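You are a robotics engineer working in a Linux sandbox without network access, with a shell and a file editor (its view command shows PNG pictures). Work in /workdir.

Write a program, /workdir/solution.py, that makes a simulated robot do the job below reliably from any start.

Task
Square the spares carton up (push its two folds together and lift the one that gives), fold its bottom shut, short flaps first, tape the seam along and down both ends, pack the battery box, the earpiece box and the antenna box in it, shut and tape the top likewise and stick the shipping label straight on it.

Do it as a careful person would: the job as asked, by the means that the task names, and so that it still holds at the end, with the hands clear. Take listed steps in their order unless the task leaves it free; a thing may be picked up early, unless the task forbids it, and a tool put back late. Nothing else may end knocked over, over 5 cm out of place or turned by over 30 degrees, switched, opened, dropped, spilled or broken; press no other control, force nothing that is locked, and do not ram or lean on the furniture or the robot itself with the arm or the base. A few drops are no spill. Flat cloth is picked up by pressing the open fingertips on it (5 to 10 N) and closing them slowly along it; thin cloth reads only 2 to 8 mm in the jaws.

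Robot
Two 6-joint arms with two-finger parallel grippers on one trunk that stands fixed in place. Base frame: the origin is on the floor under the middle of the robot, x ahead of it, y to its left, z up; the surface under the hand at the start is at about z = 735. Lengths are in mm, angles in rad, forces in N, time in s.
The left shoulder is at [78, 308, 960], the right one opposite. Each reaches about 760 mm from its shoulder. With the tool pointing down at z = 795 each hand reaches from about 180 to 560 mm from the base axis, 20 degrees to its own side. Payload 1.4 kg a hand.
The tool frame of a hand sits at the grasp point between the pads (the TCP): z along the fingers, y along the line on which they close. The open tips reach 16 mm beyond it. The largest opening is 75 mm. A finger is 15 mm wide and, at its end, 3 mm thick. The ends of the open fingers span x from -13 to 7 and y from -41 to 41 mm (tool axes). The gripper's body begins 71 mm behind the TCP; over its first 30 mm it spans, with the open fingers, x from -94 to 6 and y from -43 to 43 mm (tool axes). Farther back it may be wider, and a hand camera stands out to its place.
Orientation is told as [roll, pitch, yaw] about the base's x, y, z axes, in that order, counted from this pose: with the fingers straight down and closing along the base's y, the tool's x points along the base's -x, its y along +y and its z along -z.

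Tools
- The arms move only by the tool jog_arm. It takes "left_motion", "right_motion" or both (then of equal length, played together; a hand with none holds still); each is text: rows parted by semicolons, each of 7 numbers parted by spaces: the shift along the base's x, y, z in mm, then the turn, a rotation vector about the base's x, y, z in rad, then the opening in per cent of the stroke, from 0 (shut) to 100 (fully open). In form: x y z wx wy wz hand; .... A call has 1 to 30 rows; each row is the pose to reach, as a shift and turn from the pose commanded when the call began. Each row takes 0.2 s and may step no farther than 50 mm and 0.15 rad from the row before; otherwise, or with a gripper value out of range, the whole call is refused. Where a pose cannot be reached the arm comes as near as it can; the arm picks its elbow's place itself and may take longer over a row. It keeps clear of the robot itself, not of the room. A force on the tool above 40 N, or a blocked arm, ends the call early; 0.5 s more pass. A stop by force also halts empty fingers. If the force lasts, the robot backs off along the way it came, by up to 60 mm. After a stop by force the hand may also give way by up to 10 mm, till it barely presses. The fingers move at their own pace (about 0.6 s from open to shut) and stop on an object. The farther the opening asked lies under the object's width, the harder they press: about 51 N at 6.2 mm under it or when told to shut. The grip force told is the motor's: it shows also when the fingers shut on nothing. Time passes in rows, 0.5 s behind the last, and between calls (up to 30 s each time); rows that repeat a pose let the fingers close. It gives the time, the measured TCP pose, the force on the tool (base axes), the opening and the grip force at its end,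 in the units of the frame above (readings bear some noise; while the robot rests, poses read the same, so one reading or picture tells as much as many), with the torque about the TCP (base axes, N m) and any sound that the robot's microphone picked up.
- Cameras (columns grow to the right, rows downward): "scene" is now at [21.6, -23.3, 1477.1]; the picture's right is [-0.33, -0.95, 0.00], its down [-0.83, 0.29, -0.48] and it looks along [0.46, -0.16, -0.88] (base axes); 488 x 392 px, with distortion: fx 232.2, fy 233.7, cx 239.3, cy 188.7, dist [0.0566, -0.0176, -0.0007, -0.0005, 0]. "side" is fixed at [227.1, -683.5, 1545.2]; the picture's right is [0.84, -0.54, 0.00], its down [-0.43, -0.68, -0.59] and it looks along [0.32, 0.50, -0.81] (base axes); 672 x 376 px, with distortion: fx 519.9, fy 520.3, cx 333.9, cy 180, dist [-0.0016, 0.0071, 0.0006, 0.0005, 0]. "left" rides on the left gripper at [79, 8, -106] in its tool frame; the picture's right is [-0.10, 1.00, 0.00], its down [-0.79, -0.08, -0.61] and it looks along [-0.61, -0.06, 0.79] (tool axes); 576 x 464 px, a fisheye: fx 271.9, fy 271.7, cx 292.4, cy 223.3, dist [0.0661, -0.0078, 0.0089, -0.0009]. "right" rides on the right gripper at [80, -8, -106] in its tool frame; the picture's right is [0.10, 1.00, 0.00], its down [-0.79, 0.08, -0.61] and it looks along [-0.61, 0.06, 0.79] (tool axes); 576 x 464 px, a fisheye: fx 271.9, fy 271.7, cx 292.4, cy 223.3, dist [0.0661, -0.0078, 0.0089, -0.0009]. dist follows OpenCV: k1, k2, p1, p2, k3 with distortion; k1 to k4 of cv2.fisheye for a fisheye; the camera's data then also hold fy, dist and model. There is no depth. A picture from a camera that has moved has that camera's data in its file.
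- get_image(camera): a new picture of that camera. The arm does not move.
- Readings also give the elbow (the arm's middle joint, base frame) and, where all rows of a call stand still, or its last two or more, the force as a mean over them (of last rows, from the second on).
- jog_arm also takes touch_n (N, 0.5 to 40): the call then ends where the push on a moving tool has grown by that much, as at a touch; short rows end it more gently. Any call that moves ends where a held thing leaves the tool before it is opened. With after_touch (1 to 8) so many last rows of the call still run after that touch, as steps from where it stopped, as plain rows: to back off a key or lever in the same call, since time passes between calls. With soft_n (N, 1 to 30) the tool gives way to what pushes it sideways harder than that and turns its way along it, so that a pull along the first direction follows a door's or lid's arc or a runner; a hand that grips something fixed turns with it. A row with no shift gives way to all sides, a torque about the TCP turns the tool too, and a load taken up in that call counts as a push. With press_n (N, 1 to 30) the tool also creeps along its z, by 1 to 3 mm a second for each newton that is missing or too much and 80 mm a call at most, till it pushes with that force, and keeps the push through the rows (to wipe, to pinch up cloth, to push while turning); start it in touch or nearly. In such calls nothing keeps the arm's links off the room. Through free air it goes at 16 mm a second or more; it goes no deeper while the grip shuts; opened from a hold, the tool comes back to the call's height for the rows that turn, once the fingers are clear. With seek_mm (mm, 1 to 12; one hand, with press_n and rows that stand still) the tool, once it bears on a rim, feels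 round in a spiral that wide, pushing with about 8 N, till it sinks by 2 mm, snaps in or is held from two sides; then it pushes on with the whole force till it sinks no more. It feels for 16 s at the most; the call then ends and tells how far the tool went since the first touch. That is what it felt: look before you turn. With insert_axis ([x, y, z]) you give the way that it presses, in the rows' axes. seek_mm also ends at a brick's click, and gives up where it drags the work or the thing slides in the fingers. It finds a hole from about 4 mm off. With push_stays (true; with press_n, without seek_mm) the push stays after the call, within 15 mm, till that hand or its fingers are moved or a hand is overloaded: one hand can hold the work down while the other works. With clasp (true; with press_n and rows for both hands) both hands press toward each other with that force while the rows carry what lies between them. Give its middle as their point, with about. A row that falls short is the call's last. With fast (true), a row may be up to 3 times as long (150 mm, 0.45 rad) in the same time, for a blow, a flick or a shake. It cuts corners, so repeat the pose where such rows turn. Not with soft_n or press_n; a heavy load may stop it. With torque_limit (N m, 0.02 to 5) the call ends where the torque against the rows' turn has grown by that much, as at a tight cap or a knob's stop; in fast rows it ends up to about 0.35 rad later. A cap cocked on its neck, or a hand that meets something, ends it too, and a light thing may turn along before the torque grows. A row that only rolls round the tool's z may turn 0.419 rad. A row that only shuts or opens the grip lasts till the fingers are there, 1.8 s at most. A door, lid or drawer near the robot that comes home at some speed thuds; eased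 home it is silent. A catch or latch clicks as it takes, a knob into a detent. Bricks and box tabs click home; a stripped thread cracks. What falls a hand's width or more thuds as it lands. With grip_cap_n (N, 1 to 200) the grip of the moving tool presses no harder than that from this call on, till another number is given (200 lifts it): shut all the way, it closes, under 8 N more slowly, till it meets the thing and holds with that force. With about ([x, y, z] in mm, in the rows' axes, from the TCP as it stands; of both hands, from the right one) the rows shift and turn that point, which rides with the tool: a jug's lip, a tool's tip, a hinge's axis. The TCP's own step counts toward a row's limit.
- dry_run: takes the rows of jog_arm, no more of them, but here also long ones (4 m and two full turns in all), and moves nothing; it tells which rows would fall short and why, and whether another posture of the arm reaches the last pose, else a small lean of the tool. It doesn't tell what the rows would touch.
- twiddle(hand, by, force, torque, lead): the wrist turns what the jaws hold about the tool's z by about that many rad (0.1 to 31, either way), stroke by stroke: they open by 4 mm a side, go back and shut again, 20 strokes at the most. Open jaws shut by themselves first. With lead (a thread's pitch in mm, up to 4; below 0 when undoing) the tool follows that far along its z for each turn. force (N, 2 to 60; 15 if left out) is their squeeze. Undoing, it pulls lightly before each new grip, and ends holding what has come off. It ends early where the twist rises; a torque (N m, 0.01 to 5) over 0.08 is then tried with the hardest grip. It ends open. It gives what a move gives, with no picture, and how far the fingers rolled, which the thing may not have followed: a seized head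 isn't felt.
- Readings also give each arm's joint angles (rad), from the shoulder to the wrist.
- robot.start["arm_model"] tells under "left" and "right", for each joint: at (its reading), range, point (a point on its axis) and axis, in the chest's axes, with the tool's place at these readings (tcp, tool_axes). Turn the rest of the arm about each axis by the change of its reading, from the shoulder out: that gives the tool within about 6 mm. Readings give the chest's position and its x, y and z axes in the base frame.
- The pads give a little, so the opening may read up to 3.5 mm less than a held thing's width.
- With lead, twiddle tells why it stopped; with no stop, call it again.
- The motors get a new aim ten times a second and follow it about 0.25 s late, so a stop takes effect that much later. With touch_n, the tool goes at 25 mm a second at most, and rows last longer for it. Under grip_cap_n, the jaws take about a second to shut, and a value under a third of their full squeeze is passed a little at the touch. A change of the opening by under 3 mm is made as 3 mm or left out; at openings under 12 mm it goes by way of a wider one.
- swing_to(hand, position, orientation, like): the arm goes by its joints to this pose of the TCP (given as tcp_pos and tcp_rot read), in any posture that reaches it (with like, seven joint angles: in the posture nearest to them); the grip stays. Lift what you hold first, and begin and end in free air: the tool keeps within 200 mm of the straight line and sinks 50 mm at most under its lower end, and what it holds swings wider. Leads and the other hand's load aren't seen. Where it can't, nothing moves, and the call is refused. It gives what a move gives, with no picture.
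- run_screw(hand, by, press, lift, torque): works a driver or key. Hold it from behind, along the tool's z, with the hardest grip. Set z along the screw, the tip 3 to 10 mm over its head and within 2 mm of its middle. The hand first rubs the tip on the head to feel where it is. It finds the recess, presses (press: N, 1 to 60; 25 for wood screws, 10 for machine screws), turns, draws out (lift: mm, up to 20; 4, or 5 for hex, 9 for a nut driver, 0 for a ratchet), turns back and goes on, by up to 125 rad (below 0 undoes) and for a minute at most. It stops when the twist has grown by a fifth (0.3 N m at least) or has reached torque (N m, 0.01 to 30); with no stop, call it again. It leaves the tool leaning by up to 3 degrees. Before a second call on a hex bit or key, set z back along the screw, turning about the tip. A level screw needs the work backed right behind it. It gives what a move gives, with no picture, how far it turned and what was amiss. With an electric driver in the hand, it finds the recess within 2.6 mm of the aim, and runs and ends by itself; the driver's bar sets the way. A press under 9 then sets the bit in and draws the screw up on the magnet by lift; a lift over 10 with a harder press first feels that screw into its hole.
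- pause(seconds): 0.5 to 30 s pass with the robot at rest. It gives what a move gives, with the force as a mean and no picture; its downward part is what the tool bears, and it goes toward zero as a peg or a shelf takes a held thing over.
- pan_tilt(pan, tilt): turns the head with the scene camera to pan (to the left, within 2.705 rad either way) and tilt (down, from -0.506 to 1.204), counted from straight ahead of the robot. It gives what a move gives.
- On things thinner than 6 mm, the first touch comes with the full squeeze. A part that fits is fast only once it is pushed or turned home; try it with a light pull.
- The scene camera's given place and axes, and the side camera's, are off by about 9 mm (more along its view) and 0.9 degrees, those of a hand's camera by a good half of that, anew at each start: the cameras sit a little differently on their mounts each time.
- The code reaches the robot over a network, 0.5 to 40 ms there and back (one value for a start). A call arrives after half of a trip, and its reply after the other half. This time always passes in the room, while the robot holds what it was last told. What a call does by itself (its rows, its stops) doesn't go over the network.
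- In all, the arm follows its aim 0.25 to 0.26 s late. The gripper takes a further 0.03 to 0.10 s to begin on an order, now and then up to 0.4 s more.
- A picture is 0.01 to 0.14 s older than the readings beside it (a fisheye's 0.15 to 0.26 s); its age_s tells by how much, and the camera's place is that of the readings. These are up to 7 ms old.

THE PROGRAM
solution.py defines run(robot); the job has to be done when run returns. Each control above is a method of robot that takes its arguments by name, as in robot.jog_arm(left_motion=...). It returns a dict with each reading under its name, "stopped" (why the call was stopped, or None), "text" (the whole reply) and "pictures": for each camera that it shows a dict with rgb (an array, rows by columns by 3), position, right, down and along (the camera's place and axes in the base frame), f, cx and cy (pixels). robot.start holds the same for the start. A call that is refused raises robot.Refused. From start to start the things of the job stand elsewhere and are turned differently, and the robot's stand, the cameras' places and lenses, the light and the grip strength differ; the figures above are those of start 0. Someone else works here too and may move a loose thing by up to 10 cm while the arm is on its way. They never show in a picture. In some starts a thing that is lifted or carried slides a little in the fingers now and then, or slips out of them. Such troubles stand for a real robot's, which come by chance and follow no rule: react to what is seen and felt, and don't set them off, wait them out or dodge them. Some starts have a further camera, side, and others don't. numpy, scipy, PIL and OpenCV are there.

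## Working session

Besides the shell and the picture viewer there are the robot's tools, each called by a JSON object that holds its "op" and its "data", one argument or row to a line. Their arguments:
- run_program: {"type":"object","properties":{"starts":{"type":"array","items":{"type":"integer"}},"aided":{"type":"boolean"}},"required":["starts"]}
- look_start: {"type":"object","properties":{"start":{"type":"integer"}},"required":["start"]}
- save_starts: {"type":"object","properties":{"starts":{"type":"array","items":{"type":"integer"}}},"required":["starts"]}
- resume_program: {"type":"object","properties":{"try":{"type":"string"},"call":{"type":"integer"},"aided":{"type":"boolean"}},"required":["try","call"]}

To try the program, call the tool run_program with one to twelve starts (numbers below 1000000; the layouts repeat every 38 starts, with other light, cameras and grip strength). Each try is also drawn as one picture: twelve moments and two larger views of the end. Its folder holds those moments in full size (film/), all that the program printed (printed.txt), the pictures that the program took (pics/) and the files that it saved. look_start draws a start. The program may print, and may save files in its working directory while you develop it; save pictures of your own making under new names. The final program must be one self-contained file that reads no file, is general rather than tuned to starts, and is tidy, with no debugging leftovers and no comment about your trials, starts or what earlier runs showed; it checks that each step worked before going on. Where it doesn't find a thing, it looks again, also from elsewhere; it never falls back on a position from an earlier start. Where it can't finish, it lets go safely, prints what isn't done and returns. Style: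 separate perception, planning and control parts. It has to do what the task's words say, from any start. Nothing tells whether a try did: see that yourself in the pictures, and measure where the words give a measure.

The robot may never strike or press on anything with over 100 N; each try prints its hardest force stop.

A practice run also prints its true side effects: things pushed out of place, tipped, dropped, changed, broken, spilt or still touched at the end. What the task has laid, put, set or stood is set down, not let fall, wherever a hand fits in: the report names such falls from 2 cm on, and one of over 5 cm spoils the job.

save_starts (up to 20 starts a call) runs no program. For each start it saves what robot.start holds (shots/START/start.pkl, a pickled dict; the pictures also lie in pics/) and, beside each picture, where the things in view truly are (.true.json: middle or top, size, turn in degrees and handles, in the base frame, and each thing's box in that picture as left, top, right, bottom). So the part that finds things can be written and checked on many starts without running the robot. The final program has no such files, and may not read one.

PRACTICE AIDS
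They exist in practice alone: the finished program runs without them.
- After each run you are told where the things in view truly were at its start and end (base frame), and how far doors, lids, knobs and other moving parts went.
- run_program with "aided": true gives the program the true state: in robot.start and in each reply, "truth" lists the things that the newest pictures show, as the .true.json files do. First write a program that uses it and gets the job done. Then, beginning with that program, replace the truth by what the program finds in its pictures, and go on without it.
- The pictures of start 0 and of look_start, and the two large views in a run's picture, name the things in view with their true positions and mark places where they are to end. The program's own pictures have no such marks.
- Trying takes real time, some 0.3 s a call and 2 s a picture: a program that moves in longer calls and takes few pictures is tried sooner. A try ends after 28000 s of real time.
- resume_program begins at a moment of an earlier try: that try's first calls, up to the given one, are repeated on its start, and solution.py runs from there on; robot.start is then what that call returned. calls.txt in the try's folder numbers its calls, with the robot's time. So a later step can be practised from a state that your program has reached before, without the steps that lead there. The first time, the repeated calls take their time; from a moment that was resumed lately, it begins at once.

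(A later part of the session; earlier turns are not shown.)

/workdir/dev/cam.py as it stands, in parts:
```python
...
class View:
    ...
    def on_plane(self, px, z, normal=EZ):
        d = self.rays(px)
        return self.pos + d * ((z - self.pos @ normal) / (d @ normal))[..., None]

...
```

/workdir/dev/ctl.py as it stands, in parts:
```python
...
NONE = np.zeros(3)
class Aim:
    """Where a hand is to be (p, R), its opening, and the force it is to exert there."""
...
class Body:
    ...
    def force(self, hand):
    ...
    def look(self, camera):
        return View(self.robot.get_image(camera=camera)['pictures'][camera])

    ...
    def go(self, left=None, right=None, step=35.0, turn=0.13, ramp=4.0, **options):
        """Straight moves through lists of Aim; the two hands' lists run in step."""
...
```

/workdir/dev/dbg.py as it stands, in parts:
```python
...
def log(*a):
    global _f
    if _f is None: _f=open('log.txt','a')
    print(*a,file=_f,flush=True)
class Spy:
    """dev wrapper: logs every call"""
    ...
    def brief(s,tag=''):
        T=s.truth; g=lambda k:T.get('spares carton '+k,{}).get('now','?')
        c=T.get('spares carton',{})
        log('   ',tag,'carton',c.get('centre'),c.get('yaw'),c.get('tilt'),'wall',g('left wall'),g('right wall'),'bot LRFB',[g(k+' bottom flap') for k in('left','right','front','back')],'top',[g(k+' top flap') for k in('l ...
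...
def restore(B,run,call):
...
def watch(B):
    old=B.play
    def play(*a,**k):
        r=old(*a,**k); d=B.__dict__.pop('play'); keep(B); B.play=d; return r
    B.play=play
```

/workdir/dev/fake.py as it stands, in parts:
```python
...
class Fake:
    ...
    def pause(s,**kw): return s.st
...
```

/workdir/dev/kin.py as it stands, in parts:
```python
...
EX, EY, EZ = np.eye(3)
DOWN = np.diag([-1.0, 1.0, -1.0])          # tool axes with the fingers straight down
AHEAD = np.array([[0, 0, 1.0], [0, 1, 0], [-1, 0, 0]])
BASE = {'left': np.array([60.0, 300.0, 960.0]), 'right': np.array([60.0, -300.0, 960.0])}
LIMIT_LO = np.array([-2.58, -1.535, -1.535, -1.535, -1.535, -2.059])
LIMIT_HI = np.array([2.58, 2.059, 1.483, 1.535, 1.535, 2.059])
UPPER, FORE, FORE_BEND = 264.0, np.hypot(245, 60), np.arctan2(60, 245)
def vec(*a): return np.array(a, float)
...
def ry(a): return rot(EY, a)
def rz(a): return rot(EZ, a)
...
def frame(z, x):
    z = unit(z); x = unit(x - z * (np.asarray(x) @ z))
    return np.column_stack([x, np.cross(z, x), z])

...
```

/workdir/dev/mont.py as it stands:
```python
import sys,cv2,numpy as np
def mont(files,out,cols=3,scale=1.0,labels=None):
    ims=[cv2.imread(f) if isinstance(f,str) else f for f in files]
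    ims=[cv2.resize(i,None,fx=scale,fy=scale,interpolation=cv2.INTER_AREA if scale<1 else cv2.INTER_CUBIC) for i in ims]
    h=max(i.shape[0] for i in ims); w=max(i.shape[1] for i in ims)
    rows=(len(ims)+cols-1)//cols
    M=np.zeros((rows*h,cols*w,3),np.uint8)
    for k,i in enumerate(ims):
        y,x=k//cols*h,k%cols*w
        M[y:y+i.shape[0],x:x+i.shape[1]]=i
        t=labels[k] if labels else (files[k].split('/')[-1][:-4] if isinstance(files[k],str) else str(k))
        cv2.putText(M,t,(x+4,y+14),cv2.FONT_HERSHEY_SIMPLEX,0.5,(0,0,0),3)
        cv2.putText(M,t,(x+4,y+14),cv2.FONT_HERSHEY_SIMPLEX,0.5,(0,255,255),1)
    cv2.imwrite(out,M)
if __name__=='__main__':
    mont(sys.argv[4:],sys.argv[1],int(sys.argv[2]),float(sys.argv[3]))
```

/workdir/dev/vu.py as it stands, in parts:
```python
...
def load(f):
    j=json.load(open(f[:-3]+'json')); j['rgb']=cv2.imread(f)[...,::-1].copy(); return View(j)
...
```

View /workdir/v/a.png

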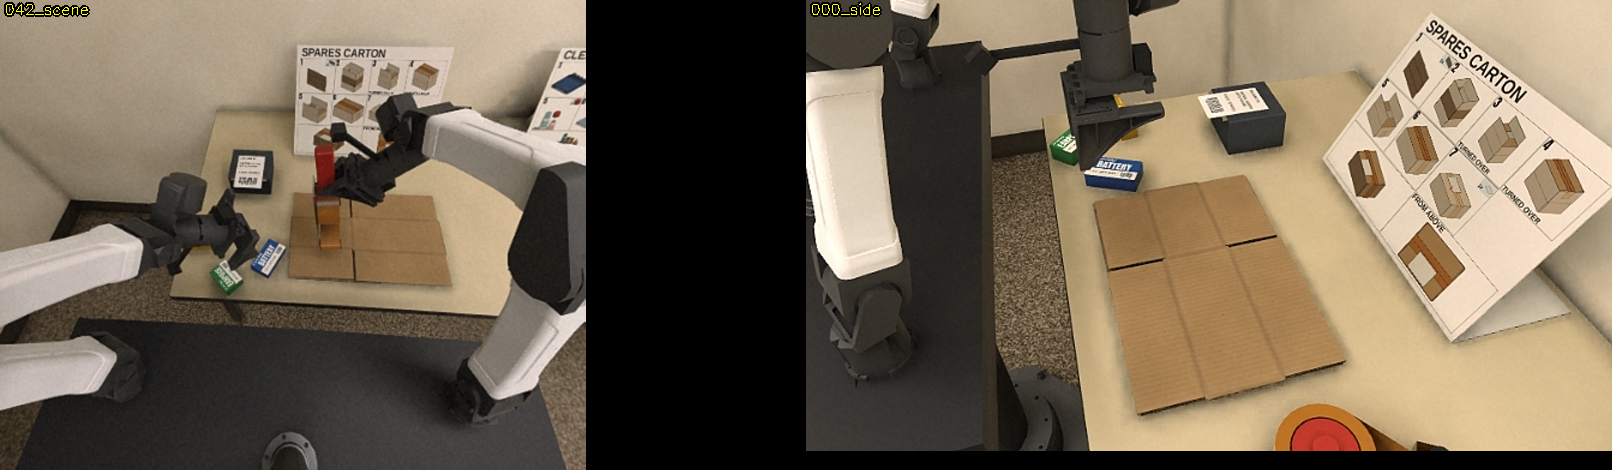

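```bash
cd /workdir; python3 - <<'EOF'
import sys; sys.path.insert(0,'dev')
from vu import *
S=load('runs/019_start14/pics/042_scene.png'); D=load('runs/016_start14/pics/000_side.png')
for z in(880,893,905):
    print(z,S.on_plane(np.array([[80,319],[300,324],[500,331]])/1.2,z)[:,:2].ravel(),D.on_plane(np.array([[981-806,42],[982-806,250],[984-806,440]])/1.2,z)[:,:2].ravel())
print(D.on_plane(np.array([[997-806,250],[999-806,380]])/1.2,120,EX))
print(S.pos)
EOF
```

```text
880 [ 159.   402.8  169.4  -12.6  180.6 -382.2] [ 164.3  395.5  166.9 -184.   169.  -437.2]
893 [ 156.1  394.2  166.3  -12.2  177.3 -373.9] [ 167.6  367.   170.1 -198.   172.1 -444.9]
905 [ 153.5  386.2  163.5  -11.9  174.2 -366.1] [ 170.7  340.6  173.1 -211.   175.1 -452. ]
[[ 120.   132.3  579.9]
 [ 120.  -169.5  588.2]]
[  27.9    4.1 1479.3]
```

```bash
cd /workdir
cat > solution.py <<'EOF'
import sys
sys.path.insert(0,'/workdir/dev')
from dbg import *
from ctl import *
def run(robot):
    robot=Spy(robot); B=Body(robot); restore(B,'015',21); watch(B)
    c=vec(448,-94,735); a=np.radians(-90); u=vec(np.cos(a),np.sin(a),0); v=np.cross(EZ,u)
    tip=lambda p,R,**k: Aim(p-16*R[:,2],R,**k)
    Bh=c+120*u; A=c-120*u
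    def way(th,f,down=0,off=0):
        t=np.radians(th); d=np.cos(t)*u+np.sin(t)*EZ; n=np.sin(t)*u-np.cos(t)*EZ
        R=frame(-u*0.35+v*0.3-EZ,-v)
        p=Bh+170*d+10*u-EZ*20 if th<100 else Bh+150*d+4*n
        return tip(p+off*u,R,push=-f*n-down*EZ)
    RL=frame(-EZ+1.5*u,-v)
    B.go(left=tip(A-3*u+EZ*3,RL,push=2*u-3*EZ),turn=0.07); robot.brief('inclined')
    for th in(100,110,118):
        B.go(right=way(th,2),step=10); robot.brief(th); log(B.force('left'),B.force('right'))
    B.look('side')
    B.go(right=way(120,1,3),step=10); robot.brief(120); log(B.force('left'),B.force('right'))
    B.go(left=[Aim(push=NONE),Aim(B.aim['left'].p-u*40+EZ*30),Aim(B.aim['left'].p-u*120+EZ*200)],step=15); robot.brief('left off')
    for th in(130,140,150,160):
        B.go(right=way(th,1,3),step=10); robot.brief(th); log(B.force('right'))
    B.look('side')
    for th in range(150,60,-10):
        B.go(right=way(th,0),step=10); robot.brief(th); log(B.force('right'))
    B.robot.pause(seconds=10.0); robot.brief('later')
    B.look('side');B.look('scene')
EOF
python3 dev/fake.py 015 21
```

```text
fake ok
```

{"op": "resume_program", "data": {
  "try": "015_start14",
  "call": 21,
  "aided": true
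}}

```text
start 14: the program ran to its end; ended at 61 s after 24 calls; force stops 0; side effects: none; picture: runs/022_start14/film.png
truly, at the start (base frame, mm): spares carton middle [450.0, -95.0, 737.0], turned -90.0 degrees; battery box middle [361.0, 78.0, 749.0], turned -26.0 degrees; spares carton inside top [405.0, -95.0, 823.0], turned -90.0 degrees; earpiece box middle [301.0, 179.0, 751.0], turned 46.0 degrees; antenna box middle [401.0, 253.0, 748.0], turned -83.0 degrees; shipping label middle [600.0, 150.0, 810.0], turned -90.0 degrees; spares carton front bottom flap middle [356.0, -95.0, 737.0], turned to 0.0 degrees (shut 90.0, open 0.0); spares carton left bottom flap middle [360.0, -60.0, 744.0], turned to 0.0 degrees (shut 90.0, open 0.0); spares carton back bottom flap middle [356.0, -265.0, 747.0], turned to 0.0 degrees (shut 90.0, open 0.0); spares carton left wall middle [450.0, -60.0, 744.0], turned to 2.0 degrees (shut 90.0, open 0.0); spares carton right bottom flap middle [360.0, -300.0, 740.0], turned to -0.0 degrees (shut 90.0, open 0.0); spares carton back wall middle [450.0, -265.0, 747.0], turned to 178.0 degrees (shut 90.0, open 0.0); spares carton right wall middle [450.0, -300.0, 740.0], turned to 2.0 degrees (shut 90.0, open 0.0); label feeder middle [626.0, 150.0, 772.0], turned -90.0 degrees; spares carton left top flap middle [540.0, -60.0, 744.0], turned to 0.0 degrees (shut 90.0, open 0.0); spares carton front top flap middle [544.0, -95.0, 737.0], turned to 0.0 degrees (shut 90.0, open 0.0)
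truly, at the end (base frame, mm): spares carton middle [449.0, -88.0, 737.0], turned -90.0 degrees; battery box middle [359.0, 93.0, 749.0], turned -15.0 degrees; spares carton inside top [404.0, -88.0, 823.0], turned -90.0 degrees; earpiece box middle [301.0, 179.0, 751.0], turned 46.0 degrees; antenna box middle [401.0, 253.0, 748.0], turned -83.0 degrees; shipping label middle [600.0, 150.0, 810.0], turned -90.0 degrees; spares carton right wall middle [448.0, -209.0, 824.0], turned to 90.9 degrees (shut 90.0, open 0.0); spares carton right bottom flap middle [358.0, -208.0, 824.0], turned to -0.0 degrees (shut 90.0, open 0.0); spares carton right top flap middle [538.0, -209.0, 824.0], turned to -0.0 degrees (shut 90.0, open 0.0); spares carton left wall middle [450.0, 35.0, 824.0], turned to 90.9 degrees (shut 90.0, open 0.0); spares carton left bottom flap middle [360.0, 35.0, 824.0], turned to 1.3 degrees (shut 90.0, open 0.0); spares carton left top flap middle [540.0, 34.0, 824.0], turned to 1.3 degrees (shut 90.0, open 0.0); spares carton back wall middle [449.0, -85.0, 910.0], turned to 89.1 degrees (shut 90.0, open 0.0); spares carton back bottom flap middle [355.0, -85.0, 910.0], turned to 0.0 degrees (shut 90.0, open 0.0); spares carton back top flap middle [543.0, -86.0, 911.0], turned to -1.2 degrees (shut 90.0, open 0.0); label feeder middle [626.0, 150.0, 772.0], turned -90.0 degrees
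truly, parts that move: spares carton front bottom flap turns from 90 (shut) to 0 (open) degrees: 0 at the start, 0 to 0.3 on the way, 0.3 at the end; spares carton left bottom flap turns from 90 (shut) to 0 (open) degrees: 0 at the start, 0 to 2.1 on the way, 1.3 at the end; spares carton back bottom flap turns from 90 (shut) to 0 (open) degrees: 0 at the start, 0 to 0 on the way, 0 at the end; spares carton left wall turns from 90 (shut) to 0 (open) degrees: 2 at the start, 2 to 135 on the way, 90.9 at the end; spares carton right bottom flap turns from 90 (shut) to 0 (open) degrees: -0 at the start, -0 to -0 on the way, -0 at the end; spares carton back wall turns from 90 (shut) to 0 (open) degrees: 178 at the start, 45 to 178 on the way, 89.1 at the end; spares carton right wall turns from 90 (shut) to 0 (open) degrees: 2 at the start, 2 to 135 on the way, 90.9 at the end; spares carton left top flap turns from 90 (shut) to 0 (open) degrees: 0 at the start, 0 to 5 on the way, 1.3 at the end
```

```bash
cd /workdir; cat runs/022_start14/log.txt | grep -v "pic" | sed 's/ bot LRFB.*//' | cut -c1-130 | paste -sd' ' | sed 's/ #/\n#/g' | head -60;  python3 dev/mont.py v/a.png 2 0.7 $(ls runs/022_start14/pics/*.png | tail -4)
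```

```text
restore err 0.2999999999999545
#22 t26   L [448  40 745] F[1 1 1] w0.0       inclined carton [448.0, -92.0, 738.0] -90.0 1 wall 87.4 87.4
#23 t28   R [ 443 -196  899] F[-6 -2 -1] w0.0       100 carton [448.0, -92.0, 739.0] -90.0 1 wall 100.2 100.2 [-0.4 -1.  -1.7] [ 0.2  2.  -0.8]
#24 t29   R [ 444 -171  894] F[-1 -2  1] w0.0       110 carton [447.0, -92.0, 739.0] -90.0 1 wall 110.7 110.7 [-0.4 -1.  -1.7] [ 0.3  1.9 -1.4]
#25 t30   R [ 444 -152  886] F[ 0 -2  2] w0.0       118 carton [447.0, -92.0, 739.0] -90.0 1 wall 118.7 118.7 [-0.4 -1.  -1.7] [ 0.2  1.9 -2.1]
#27 t31   R [ 440 -155  876] F[-5 -3  1] w0.0       120 carton [447.0, -93.0, 739.0] -90.0 1 wall 119.8 119.8 [-0.5 -0.9 -1.7] [-0.1  1.9 -2.3]
#28 t35   L [446 164 943] F[-6 -2 -1] w0.0       left off carton [447.0, -93.0, 738.0] -90.0 1 wall 119.7 119.7
#29 t36   R [ 438 -132  859] F[ 0 -2  1] w0.0       130 carton [448.0, -91.0, 738.0] -90.0 1 wall 131.1 131.1 [ 0.1  1.1 -1.7]
#30 t37   R [ 437 -124  852] F[-5 -6 10] w0.0       140 carton [447.0, -92.0, 738.0] -91.0 1 wall 135.0 135.0 [ 1.9  5.3 -8.7]
#31 t38   R [ 437 -122  850] F[ -8 -12  19] w0.0       150 carton [447.0, -91.0, 738.0] -91.0 1 wall 135.0 135.0 [  5.3  10.8 -19.9]
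#32 t40   R [ 436 -120  844] F[ -7 -15  31] w0.0       160 carton [448.0, -91.0, 738.0] -91.0 1 wall 135.0 135.0 [  8.1  14.9 -30.1]
#34 t41   R [ 438 -121  851] F[-6 -9 15] w0.0       150 carton [448.0, -91.0, 738.0] -91.0 1 wall 135.0 135.0 [  5.4  11.  -16.1]
#35 t42   R [ 438 -123  854] F[ 0 -3  5] w0.0       140 carton [448.0, -91.0, 738.0] -91.0 1 wall 135.0 135.0 [ 2.3  5.5 -5.3]
#36 t43   R [ 441 -129  863] F[-2 -1  0] w0.0       130 carton [449.0, -89.0, 737.0] -90.0 0 wall 129.9 129.9 [0.1 0.6 0.9]
#37 t44   R [ 442 -149  877] F[0 0 0] w0.0       120 carton [449.0, -88.0, 737.0] -90.0 0 wall 120.0 120.0 [-0.3 -0.3  1.6]
#38 t46   R [ 442 -172  888] F[1 0 0] w0.0       110 carton [449.0, -88.0, 737.0] -90.0 0 wall 109.3 109.3 [-0.3 -0.3  1.3]
#39 t47   R [ 443 -196  894] F[ 3  1 -1] w0.0       100 carton [449.0, -88.0, 737.0] -90.0 0 wall 99.4 99.4 [-0.5 -0.7  2. ]
#40 t48   R [ 444 -228  897] F[2 0 0] w0.0       90 carton [449.0, -88.0, 737.0] -90.0 0 wall 91.3 91.3 [-0.4 -0.5  1.3]
#41 t49   R [ 443 -258  897] F[-2  0 -1] w0.0       80 carton [449.0, -88.0, 737.0] -90.0 0 wall 90.9 90.9 [ 0.  -0.1  0.1]
#42 t50   R [ 444 -287  889] F[-2  0 -1] w0.0       70 carton [449.0, -88.0, 737.0] -90.0 0 wall 90.9 90.9 [-0.1 -0.1  0.3]
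#43 t61 pause {'seconds': 10.0}       later carton [449.0, -88.0, 737.0] -90.0 0 wall 90.9 90.9
```

View /workdir/v/a.png

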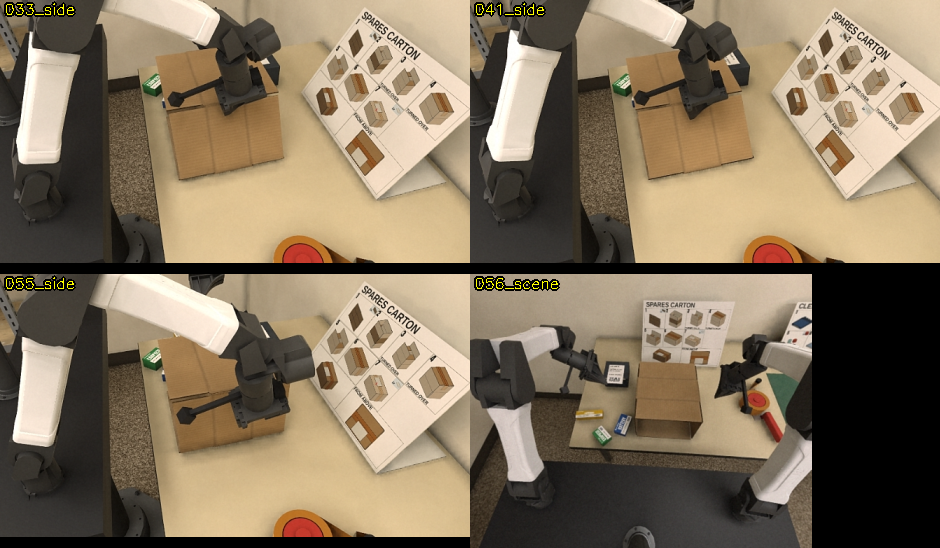

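```bash
cd /workdir
cat > dev/vik.py <<'EOF'
import numpy as np
from kin import *
def vik(hand,p,R):
    """vectorised ik: p (...,3), R (...,3,3) -> a, margin, wrist point"""
    R=np.broadcast_to(R,p.shape+(3,))
    w0=p-166.3*R[...,2]-44*R[...,0]; w=w0-BASE[hand]
    a0=np.arctan2(w[...,1],w[...,0]); c,s=np.cos(a0)[...,None],np.sin(a0)[...,None]
    N=R@AHEAD.T
    M0=c*N[...,0,:]+s*N[...,1,:]; M1=-s*N[...,0,:]+c*N[...,1,:]; M2=N[...,2,:]
    a4=-np.arcsin(np.clip(M1[...,0],-1,1)); pitch=np.arctan2(-M2[...,0],M0[...,0]); a5=np.arctan2(-M1[...,2],M1[...,1])
    r=np.hypot(w[...,0],w[...,1])-20-74*np.cos(pitch); h=w[...,2]+74*np.sin(pitch); d=np.hypot(r,h)
    bend=np.arccos(np.clip((d*d-UPPER**2-FORE**2)/(2*UPPER*FORE),-1,1))
    a1=np.arctan2(r,h)-np.arctan2(FORE*np.sin(bend),UPPER+FORE*np.cos(bend)); a2=bend-np.pi/2+FORE_BEND
    a=np.stack([a0,a1,a2,pitch-a1-a2,a4,a5],-1)
    m=np.minimum(np.minimum((a-LIMIT_LO).min(-1),(LIMIT_HI-a).min(-1)),(UPPER+FORE-8-d)/100)
    def plat(q,rad): return (np.hypot(np.maximum(q[...,0]-168,0),np.maximum(q[...,2]-893,0))-rad)/100
    m=np.minimum(m,plat(w0,50)); m=np.minimum(m,plat(p+79*R[...,0]-106*R[...,2],30)); m=np.minimum(m,plat(p-94*R[...,0]-90*R[...,2],20))
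    return a,m,w0
EOF
cat > dev/s1.py <<'EOF'
from vik import *
np.set_printoptions(precision=2,suppress=True,linewidth=200)
ROLLER=vec(140,-49.5,0); GP=vec(-54,-17,-4)
def path(top):
    # (s along travel from centre, z, phi)
    return [(-135,top-55,12),(-135,top,18),(-122,top+13,30),(-60,top+13,45),(30,top+13,45),(122,top+13,48),(135,top,48),(135,top-55,48),(140,top-60,25)]
def G(phi,psi):
    s,c=np.sin(np.radians(phi)),np.cos(np.radians(phi))
    return rz(np.radians(psi)+np.pi)@np.column_stack([(s,0,-c),(c,0,s),(0,-1,0)])   # psi = travel heading
X,Y=np.meshgrid(np.arange(340,600,20),np.arange(-300,61,20),indexing='ij')
C=np.stack([X,Y,0*X],-1).astype(float)
import sys
hand=sys.argv[1]
for var in(0,1):
  for gam in(30,45,60,75,90,105):
    GR=ry(-np.radians(90-gam))@DOWN@(rz(np.pi) if var else np.eye(3))
    out=[]
    for psi in range(0,360,15):
        t=vec(np.cos(np.radians(psi)),np.sin(np.radians(psi)),0); m=np.full(X.shape,9.0)
        for top in(924,841):
            for s,z,phi in path(top):
                g=G(phi,psi); m=np.minimum(m,vik(hand,C+t*s+EZ*z+g@(GP-ROLLER),g@GR)[1])
        i=np.unravel_index(m.argmax(),m.shape)
        if m[i]>0.02: out.append('%d:(%d,%d)%.2f/%d'%(psi,X[i],Y[i],m[i],(m>0.03).sum()))
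    print('var',var,'gam',gam,*out)
EOF
cd dev; python3 s1.py right; echo LEFT;  python3 s1.py left
```

```text
var 0 gam 30
var 0 gam 45 195:(360,-80)0.04/1
var 0 gam 60 165:(440,-260)0.03/1
var 0 gam 75
var 0 gam 90
var 0 gam 105
var 1 gam 30 120:(440,-300)0.12/5 135:(420,-260)0.18/19 150:(400,-200)0.18/25 165:(360,-100)0.17/19 180:(340,-100)0.12/4
var 1 gam 45 105:(480,-300)0.46/23 120:(460,-300)0.46/72 135:(460,-240)0.31/113 150:(340,-140)0.30/111 165:(340,-140)0.30/64 180:(340,-100)0.30/24 195:(340,-80)0.08/2
var 1 gam 60 90:(480,-300)0.40/30 105:(540,-300)0.64/98 120:(500,-260)0.68/165 135:(500,-220)0.47/207 150:(500,-120)0.25/166 165:(460,-100)0.12/94 180:(340,-120)0.07/39 195:(340,40)0.03/1
var 1 gam 75 75:(480,-300)0.35/36 90:(560,-300)0.62/101 105:(580,-260)0.80/134 120:(560,-120)0.81/151 135:(540,-100)0.62/146 150:(500,-40)0.52/78 165:(480,0)0.33/27 180:(440,40)0.10/6
var 1 gam 90 45:(440,-300)0.11/4 60:(500,-300)0.24/24 75:(560,-300)0.44/70 90:(580,-300)0.51/133 105:(580,-120)0.55/188 120:(580,-20)0.66/168 135:(580,40)0.56/109 150:(540,60)0.34/61 165:(520,60)0.15/19
var 1 gam 105 105:(580,-20)0.11/16 120:(580,60)0.27/31 135:(580,60)0.24/19 150:(580,60)0.06/2
LEFT
var 0 gam 30
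var 0 gam 45
var 0 gam 60
var 0 gam 75
var 0 gam 90
var 0 gam 105
var 1 gam 30 75:(340,40)0.08/3 90:(340,60)0.12/2
var 1 gam 45 60:(340,0)0.49/28 75:(360,40)0.54/32 90:(340,60)0.45/17 105:(340,60)0.22/5
var 1 gam 60 45:(360,-120)0.45/47 60:(400,-40)0.64/84 75:(420,20)0.69/77 90:(440,60)0.55/47 105:(440,60)0.19/12
var 1 gam 75 30:(380,-40)0.23/48 45:(420,-160)0.53/117 60:(460,-60)0.82/150 75:(540,60)0.82/119 90:(520,60)0.57/67 105:(520,60)0.22/13
var 1 gam 90 15:(380,20)0.19/7 30:(420,-60)0.43/67 45:(460,-160)0.67/141 60:(560,-60)0.65/166 75:(580,60)0.48/114 90:(580,60)0.27/42 105:(580,60)0.10/6
var 1 gam 105 15:(380,-180)0.04/1 30:(400,-260)0.32/41 45:(500,-200)0.42/113 60:(580,-120)0.36/83 75:(580,-80)0.15/22
```

```bash
cd /workdir/dev; cat > s2.py <<'EOF'
from vik import *
np.set_printoptions(precision=2,suppress=True,linewidth=200)
GP=vec(-54,-17,-4)
for g0 in((414,-516),(514,-516),(414,-666),(514,-666),(494,-480),(440,-420)):
  for gam in(50,60,75,90):
    GR=ry(-np.radians(90-gam))@DOWN@rz(np.pi); o=[]
    for yaw in(0,10,20,30,40,60,80,100):
        g=rz(np.radians(yaw)); a,m,_=vik('right',vec(*g0,764)+g@GP,g@GR)
        o.append('%d:%5.2f(%4d)'%(yaw,m,np.degrees(a[5])))
    print(g0,gam,*o)
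EOF
python3 s2.py
```

```text
(414, -516) 50 0:-0.24( 131) 10: 0.01( 117) 20: 0.19( 103) 30: 0.36(  90) 40: 0.58(  78) 60: 0.25(  58) 80:-0.40(  41) 100:-0.87(  28)
(414, -516) 60 0:-0.24( 131) 10:-0.01( 118) 20: 0.21( 105) 30: 0.42(  94) 40: 0.61(  83) 60: 0.42(  63) 80:-0.16(  46) 100:-0.60(  32)
(414, -516) 75 0:-0.27( 133) 10:-0.06( 121) 20: 0.14( 109) 30: 0.33(  99) 40: 0.51(  88) 60: 0.61(  70) 80: 0.19(  53) 100:-0.15(  37)
(414, -516) 90 0:-0.34( 137) 10:-0.14( 126) 20: 0.05( 115) 30: 0.23( 104) 40: 0.40(  94) 60: 0.72(  75) 80: 0.52(  58) 100: 0.30(  41)
(514, -516) 50 0:-0.48( 145) 10:-0.25( 132) 20:-0.01( 118) 30: 0.22( 105) 40: 0.45(  92) 60:-0.31(  68) 80:-1.03(  49) 100:-1.59(  33)
(514, -516) 60 0:-0.46( 144) 10:-0.23( 131) 20:-0.01( 118) 30: 0.20( 106) 40: 0.41(  94) 60:-0.18(  73) 80:-0.82(  54) 100:-1.33(  38)
(514, -516) 75 0:-0.46( 144) 10:-0.25( 132) 20:-0.04( 120) 30: 0.15( 109) 40: 0.34(  98) 60:-0.04(  78) 80:-0.53(  60) 100:-0.92(  43)
(514, -516) 90 0:-0.50( 146) 10:-0.30( 135) 20:-0.11( 124) 30: 0.08( 113) 40: 0.26( 103) 60: 0.05(  83) 80:-0.26(  65) 100:-0.51(  47)
(414, -666) 50 0:-0.01( 118) 10: 0.07( 105) 20: 0.19(  91) 30: 0.03(  79) 40:-0.38(  68) 60:-1.11(  49) 80:-1.67(  33) 100:-2.04(  20)
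(414, -666) 60 0:-0.01( 118) 10: 0.21( 106) 20: 0.37(  94) 30: 0.10(  83) 40:-0.26(  72) 60:-0.90(  54) 80:-1.41(  38) 100:-1.75(  23)
(414, -666) 75 0:-0.04( 120) 10: 0.16( 108) 20: 0.34(  98) 30: 0.16(  88) 40:-0.11(  78) 60:-0.60(  60) 80:-1.00(  43) 100:-1.27(  27)
(414, -666) 90 0:-0.10( 123) 10: 0.09( 113) 20: 0.26( 102) 30: 0.15(  92) 40:-0.02(  83) 60:-0.33(  64) 80:-0.58(  47) 100:-0.74(  30)
(514, -666) 50 0:-0.24( 131) 10:-0.01( 118) 20: 0.13( 105) 30:-0.32(  92) 40:-0.76(  79) 60:-1.56(  57) 80:-2.20(  40) 100:-2.65(  25)
(514, -666) 60 0:-0.21( 130) 10: 0.00( 117) 20: 0.07( 105) 30:-0.31(  94) 40:-0.69(  82) 60:-1.39(  62) 80:-1.96(  45) 100:-2.38(  29)
(514, -666) 75 0:-0.22( 130) 10:-0.02( 118) 20:-0.07( 107) 30:-0.35(  97) 40:-0.63(  87) 60:-1.15(  68) 80:-1.59(  50) 100:-1.92(  33)
(514, -666) 90 0:-0.26( 132) 10:-0.12( 122) 20:-0.28( 111) 30:-0.45( 101) 40:-0.63(  91) 60:-0.95(  72) 80:-1.23(  54) 100:-1.43(  36)
(494, -480) 50 0:-0.52( 147) 10:-0.28( 134) 20:-0.05( 120) 30: 0.19( 106) 40: 0.42(  93) 60: 0.10(  70) 80:-0.63(  50) 100:-1.21(  35)
(494, -480) 60 0:-0.50( 146) 10:-0.27( 133) 20:-0.04( 120) 30: 0.17( 108) 40: 0.38(  96) 60: 0.22(  74) 80:-0.43(  56) 100:-0.95(  39)
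(494, -480) 75 0:-0.51( 147) 10:-0.29( 134) 20:-0.08( 122) 30: 0.12( 111) 40: 0.31( 100) 60: 0.35(  80) 80:-0.15(  62) 100:-0.55(  45)
(494, -480) 90 0:-0.55( 149) 10:-0.35( 137) 20:-0.15( 126) 30: 0.04( 115) 40: 0.22( 105) 60: 0.42(  85) 80: 0.11(  67) 100:-0.15(  49)
(440, -420) 50 0:-0.57( 150) 10:-0.31( 135) 20:-0.06( 121) 30: 0.19( 107) 40: 0.42(  94) 60: 0.71(  70) 80: 0.18(  51) 100:-0.41(  36)
(440, -420) 60 0:-0.56( 149) 10:-0.31( 135) 20:-0.07( 122) 30: 0.15( 109) 40: 0.36(  97) 60: 0.74(  75) 80: 0.38(  57) 100:-0.16(  41)
(440, -420) 75 0:-0.58( 151) 10:-0.35( 137) 20:-0.12( 125) 30: 0.08( 113) 40: 0.27( 102) 60: 0.62(  82) 80: 0.59(  64) 100: 0.23(  47)
(440, -420) 90 0:-0.63( 154) 10:-0.42( 141) 20:-0.21( 130) 30:-0.01( 118) 40: 0.17( 108) 60: 0.52(  88) 80: 0.74(  69) 100: 0.61(  52)
```

```bash
cd /workdir/dev; cat > s3.py <<'EOF'
from vik import *
np.set_printoptions(precision=2,suppress=True,linewidth=220)
# open hand on an end wall, closing axis d turning about u; tool leans by beta about d
for hand,sg in(('left',1),('right',-1)):
 for c in((440,-100),(480,-100),(480,-40),(460,-160)):
  for yaw in(-105,-90,-75,-60,-45):
    u=rz(np.radians(yaw))@EX; v=np.cross(EZ,u); n=sg*u
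    res=[]
    for z in(860,905):
      al=np.radians(np.arange(0,360,15)); be=np.radians(np.arange(-50,51,10))
      M=np.zeros((len(al),len(be)))
      for i,a in enumerate(al):
        d=np.cos(a)*v+np.sin(a)*EZ
        Z=np.cos(be)[:,None]*n+np.sin(be)[:,None]*np.cross(n,d); R=np.stack([np.cross(d,Z),np.broadcast_to(d,Z.shape),Z],-1)
        p=vec(*c,z)-n*124-16*Z
        M[i]=vik(hand,p,R)[1]
      res.append(M)
    M=np.minimum(*res); M2=np.r_[M,M]
    best=lambda k,free:max((( M2[i:i+k+1].max(1).min() if free else M2[i:i+k+1].min(0).max()),i*15,int(np.degrees(be[M2[i:i+k+1].min(0).argmax()]))) for i in range(0,24,6))
    print(hand,c,yaw,'180 const %.2f a0 %d b %d'%best(12,0),'| 180 free %.2f a0 %d'%best(12,1)[:2],'| 90 const %.2f a0 %d b %d'%best(6,0))
EOF
python3 s3.py
```

```text
left (440, -100) -105 180 const -0.92 a0 0 b -40 | 180 free -0.59 a0 90 | 90 const 0.23 a0 180 b 20
left (440, -100) -90 180 const -0.13 a0 270 b 0 | 180 free 0.08 a0 180 | 90 const 0.13 a0 270 b 0
left (440, -100) -75 180 const -0.39 a0 270 b 0 | 180 free -0.18 a0 270 | 90 const 0.12 a0 270 b -20
left (440, -100) -60 180 const -0.31 a0 270 b -40 | 180 free -0.22 a0 270 | 90 const 0.09 a0 270 b -40
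left (440, -100) -45 180 const -0.43 a0 270 b -50 | 180 free -0.35 a0 270 | 90 const -0.03 a0 270 b -50
left (480, -100) -105 180 const -0.77 a0 0 b -29 | 180 free -0.63 a0 270 | 90 const 0.07 a0 180 b 29
left (480, -100) -90 180 const 0.01 a0 270 b 0 | 180 free 0.12 a0 180 | 90 const 0.16 a0 270 b 0
left (480, -100) -75 180 const -0.24 a0 270 b 0 | 180 free -0.04 a0 270 | 90 const 0.14 a0 270 b -10
left (480, -100) -60 180 const -0.23 a0 270 b -40 | 180 free -0.08 a0 270 | 90 const 0.11 a0 270 b -29
left (480, -100) -45 180 const -0.03 a0 270 b -50 | 180 free -0.03 a0 270 | 90 const 0.10 a0 270 b -50
left (480, -40) -105 180 const -0.90 a0 180 b 50 | 180 free -0.78 a0 270 | 90 const 0.06 a0 180 b 40
left (480, -40) -90 180 const -0.03 a0 270 b 0 | 180 free 0.04 a0 180 | 90 const 0.11 a0 180 b 10
left (480, -40) -75 180 const -0.30 a0 270 b 0 | 180 free -0.08 a0 270 | 90 const 0.11 a0 270 b -10
left (480, -40) -60 180 const -0.52 a0 270 b -29 | 180 free -0.24 a0 270 | 90 const 0.07 a0 270 b -29
left (480, -40) -45 180 const -0.13 a0 270 b -50 | 180 free -0.13 a0 270 | 90 const 0.05 a0 270 b -50
left (460, -160) -105 180 const 0.03 a0 270 b 0 | 180 free 0.03 a0 270 | 90 const 0.31 a0 180 b 20
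left (460, -160) -90 180 const 0.01 a0 270 b 0 | 180 free 0.11 a0 270 | 90 const 0.25 a0 270 b 0
left (460, -160) -75 180 const -0.20 a0 270 b 0 | 180 free 0.06 a0 270 | 90 const 0.24 a0 270 b -20
left (460, -160) -60 180 const -0.07 a0 270 b -40 | 180 free 0.04 a0 270 | 90 const 0.20 a0 270 b -40
left (460, -160) -45 180 const -0.23 a0 270 b -50 | 180 free -0.18 a0 270 | 90 const 0.12 a0 270 b -50
right (440, -100) -105 180 const -1.51 a0 180 b -50 | 180 free -0.52 a0 0 | 90 const -0.21 a0 0 b 10
right (440, -100) -90 180 const -1.45 a0 180 b -50 | 180 free -0.59 a0 270 | 90 const -0.03 a0 0 b 20
right (440, -100) -75 180 const -1.29 a0 0 b 50 | 180 free -0.99 a0 270 | 90 const -0.10 a0 0 b 50
right (440, -100) -60 180 const -1.20 a0 0 b 50 | 180 free -1.04 a0 90 | 90 const -0.46 a0 0 b 50
right (440, -100) -45 180 const -1.44 a0 0 b 50 | 180 free -1.27 a0 90 | 90 const -0.98 a0 180 b -50
right (480, -100) -105 180 const -1.34 a0 180 b -50 | 180 free -0.40 a0 270 | 90 const -0.07 a0 0 b 10
right (480, -100) -90 180 const -1.28 a0 180 b -50 | 180 free -0.77 a0 270 | 90 const 0.03 a0 0 b 20
right (480, -100) -75 180 const -1.10 a0 0 b 50 | 180 free -1.02 a0 90 | 90 const -0.26 a0 180 b -50
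right (480, -100) -60 180 const -1.21 a0 180 b -50 | 180 free -0.98 a0 90 | 90 const -0.53 a0 180 b -50
right (480, -100) -45 180 const -1.64 a0 180 b -50 | 180 free -1.35 a0 270 | 90 const -1.17 a0 180 b -50
right (480, -40) -105 180 const -0.32 a0 90 b 0 | 180 free 0.00 a0 0 | 90 const -0.02 a0 90 b 0
right (480, -40) -90 180 const -1.18 a0 180 b -50 | 180 free -0.65 a0 270 | 90 const 0.06 a0 0 b 20
right (480, -40) -75 180 const -1.03 a0 0 b 50 | 180 free -0.94 a0 270 | 90 const -0.05 a0 0 b 50
right (480, -40) -60 180 const -1.22 a0 180 b -50 | 180 free -0.95 a0 90 | 90 const -0.54 a0 180 b -50
right (480, -40) -45 180 const -1.70 a0 180 b -50 | 180 free -1.36 a0 270 | 90 const -1.08 a0 180 b -50
right (460, -160) -105 180 const -1.50 a0 180 b -50 | 180 free -0.43 a0 270 | 90 const -0.17 a0 0 b 20
right (460, -160) -90 180 const -1.42 a0 0 b 50 | 180 free -0.80 a0 270 | 90 const -0.01 a0 0 b 29
right (460, -160) -75 180 const -1.20 a0 0 b 50 | 180 free -1.03 a0 270 | 90 const -0.28 a0 180 b -50
right (460, -160) -60 180 const -1.23 a0 0 b 50 | 180 free -1.02 a0 90 | 90 const -0.66 a0 0 b 50
right (460, -160) -45 180 const -1.59 a0 180 b -50 | 180 free -1.31 a0 90 | 90 const -1.02 a0 180 b -50
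```

```bash
cd /workdir/dev; cat > s4.py <<'EOF'
from vik import *
import itertools
np.set_printoptions(precision=2,suppress=True,linewidth=220)
PTS=np.array([(x,y,z,0) for x in(-94,6) for y in(-43,43) for z in(-71,-101)]+[(79,0,-106,25),(-44,0,-166,45)],float)
def cands(hand,u):
    n=u if hand=='left' else -u; v=np.cross(EZ,u); out=[];par=[]
    for a0 in range(-20,61,10):
        m=rot(-u,np.radians(a0))@v
        for b in range(20,71,10):
            z=np.cos(np.radians(b))*n+np.sin(np.radians(b))*m
            R=frame(z,np.cross(-u,m))
            for r in range(-120,121,15):
                Q=R@rz(np.radians(r))
                if (-((PTS[:,:3]-vec(0,0,16))@Q.T)@n-PTS[:,3]).min()>10: out.append(Q);par.append((a0,b,r))
    return np.array(out),par,n
def best(hand,yaw,c0,c1):
    u=rz(np.radians(yaw))@EX; Q,par,n=cands(hand,u); M=np.full(len(Q),9.)
    for k in range(7):
        R=rot(-u,np.pi/2*k/6)@Q; c=c0+(c1-c0)*k/6; c[2]=c0[2]+(c1[2]-c0[2])*min(1,k/3)+15*np.sin(k/6*np.pi)
        tip=c-n*124
        M=np.minimum(M,vik(hand,tip-16*R[...,2],R)[1])
        M=np.minimum(M,((tip[2]+R[:,2,:]@(PTS[:,:3]-vec(0,0,16)).T-PTS[:,3]).min(1)-735)/60)
    i=M.argmax(); return '%.2f%s'%(M[i],par[i])
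for yaw in(-90,-75,-60):
  for yc in(-60,-120):
    for x0,x1 in((420,420),(460,460),(480,400),(520,420),(520,360)):
        print(yaw,yc,x0,x1,*[best(h,yaw,vec(x0,yc,z0),vec(x1,yc,z1)) for z0,z1 in((824,896),(860,850)) for h in('left','right')])
EOF
python3 s4.py
```

```text
-90 -60 420 420 0.39(30, 30, -30) 0.19(20, 30, 105) 0.44(30, 40, -75) 0.31(20, 40, 90)
-90 -60 460 460 0.34(30, 30, -75) 0.18(10, 30, 60) 0.44(30, 30, -75) 0.30(10, 30, 45)
-90 -60 480 400 0.43(30, 30, -75) 0.25(10, 30, 45) 0.49(30, 40, -60) 0.36(20, 40, 90)
-90 -60 520 420 0.46(20, 30, -60) 0.34(10, 30, 75) 0.56(20, 40, -15) 0.38(10, 30, 0)
-90 -60 520 360 0.49(30, 40, -60) 0.35(10, 30, 45) 0.58(30, 40, -60) 0.45(20, 40, 90)
-90 -120 420 420 0.38(30, 40, -30) 0.12(10, 40, 45) 0.53(30, 40, -45) 0.26(10, 40, 60)
-90 -120 460 460 0.41(30, 30, -60) 0.11(10, 40, 105) 0.41(30, 30, -60) 0.22(10, 40, 105)
-90 -120 480 400 0.51(30, 40, -45) 0.21(10, 40, 90) 0.56(30, 40, -45) 0.34(10, 40, 75)
-90 -120 520 420 0.46(20, 40, -30) 0.20(10, 40, 105) 0.58(20, 40, -15) 0.33(10, 40, 105)
-90 -120 520 360 0.56(30, 40, -45) 0.28(10, 40, 105) 0.61(20, 50, 0) 0.39(10, 40, 60)
-75 -60 420 420 0.41(50, 40, -30) -0.03(10, 40, 120) 0.43(40, 50, 0) 0.10(10, 40, 120)
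-75 -60 460 460 0.48(40, 40, -30) -0.04(0, 40, 105) 0.48(40, 40, -45) 0.05(0, 40, 90)
-75 -60 480 400 0.50(40, 50, -45) 0.08(0, 30, 105) 0.61(40, 50, -30) 0.17(10, 40, 120)
-75 -60 520 420 0.56(30, 50, 0) 0.15(0, 40, 105) 0.69(30, 50, 0) 0.25(0, 40, 90)
-75 -60 520 360 0.61(40, 50, -30) 0.22(0, 40, 60) 0.69(30, 50, 0) 0.27(0, 40, 45)
-75 -120 420 420 0.51(40, 50, 0) -0.09(0, 40, 75) 0.51(40, 50, 0) 0.00(0, 40, 60)
-75 -120 460 460 0.52(30, 50, -15) -0.15(0, 40, 120) 0.60(30, 50, -15) -0.04(0, 40, 120)
-75 -120 480 400 0.59(40, 50, -30) 0.04(0, 40, 105) 0.69(30, 50, 0) 0.11(0, 40, 75)
-75 -120 520 420 0.66(30, 50, 0) -0.02(0, 50, 45) 0.70(30, 50, 0) 0.13(0, 50, 45)
-75 -120 520 360 0.66(30, 50, 0) 0.14(0, 50, 45) 0.70(30, 50, 0) 0.21(0, 50, 45)
-60 -60 420 420 0.33(60, 50, -30) -0.39(0, 50, 30) 0.36(60, 50, -30) -0.25(0, 40, 120)
-60 -60 460 460 0.48(40, 50, 0) -0.47(-10, 50, 45) 0.51(40, 50, 0) -0.41(-10, 50, 45)
-60 -60 480 400 0.54(40, 50, 0) -0.23(0, 40, 120) 0.57(40, 50, 0) -0.10(0, 40, 120)
-60 -60 520 420 0.60(40, 50, 0) -0.26(-10, 50, 45) 0.63(30, 50, 0) -0.15(-10, 50, 45)
-60 -60 520 360 0.61(40, 50, 0) -0.05(0, 50, 45) 0.63(30, 50, 0) 0.10(0, 50, 45)
-60 -120 420 420 0.47(60, 30, 60) -0.46(0, 50, 30) 0.49(60, 30, 90) -0.38(0, 50, 45)
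-60 -120 460 460 0.60(40, 40, 30) -0.70(10, 40, 120) 0.61(40, 40, 30) -0.65(10, 40, 120)
-60 -120 480 400 0.65(40, 50, 0) -0.47(0, 50, 30) 0.65(40, 50, 0) -0.38(0, 50, 45)
-60 -120 520 420 0.71(30, 50, 0) -0.41(-10, 50, 45) 0.73(30, 50, 0) -0.38(0, 50, 45)
-60 -120 520 360 0.68(40, 40, 30) -0.15(0, 50, 45) 0.63(30, 50, 0) -0.00(0, 50, 45)
```

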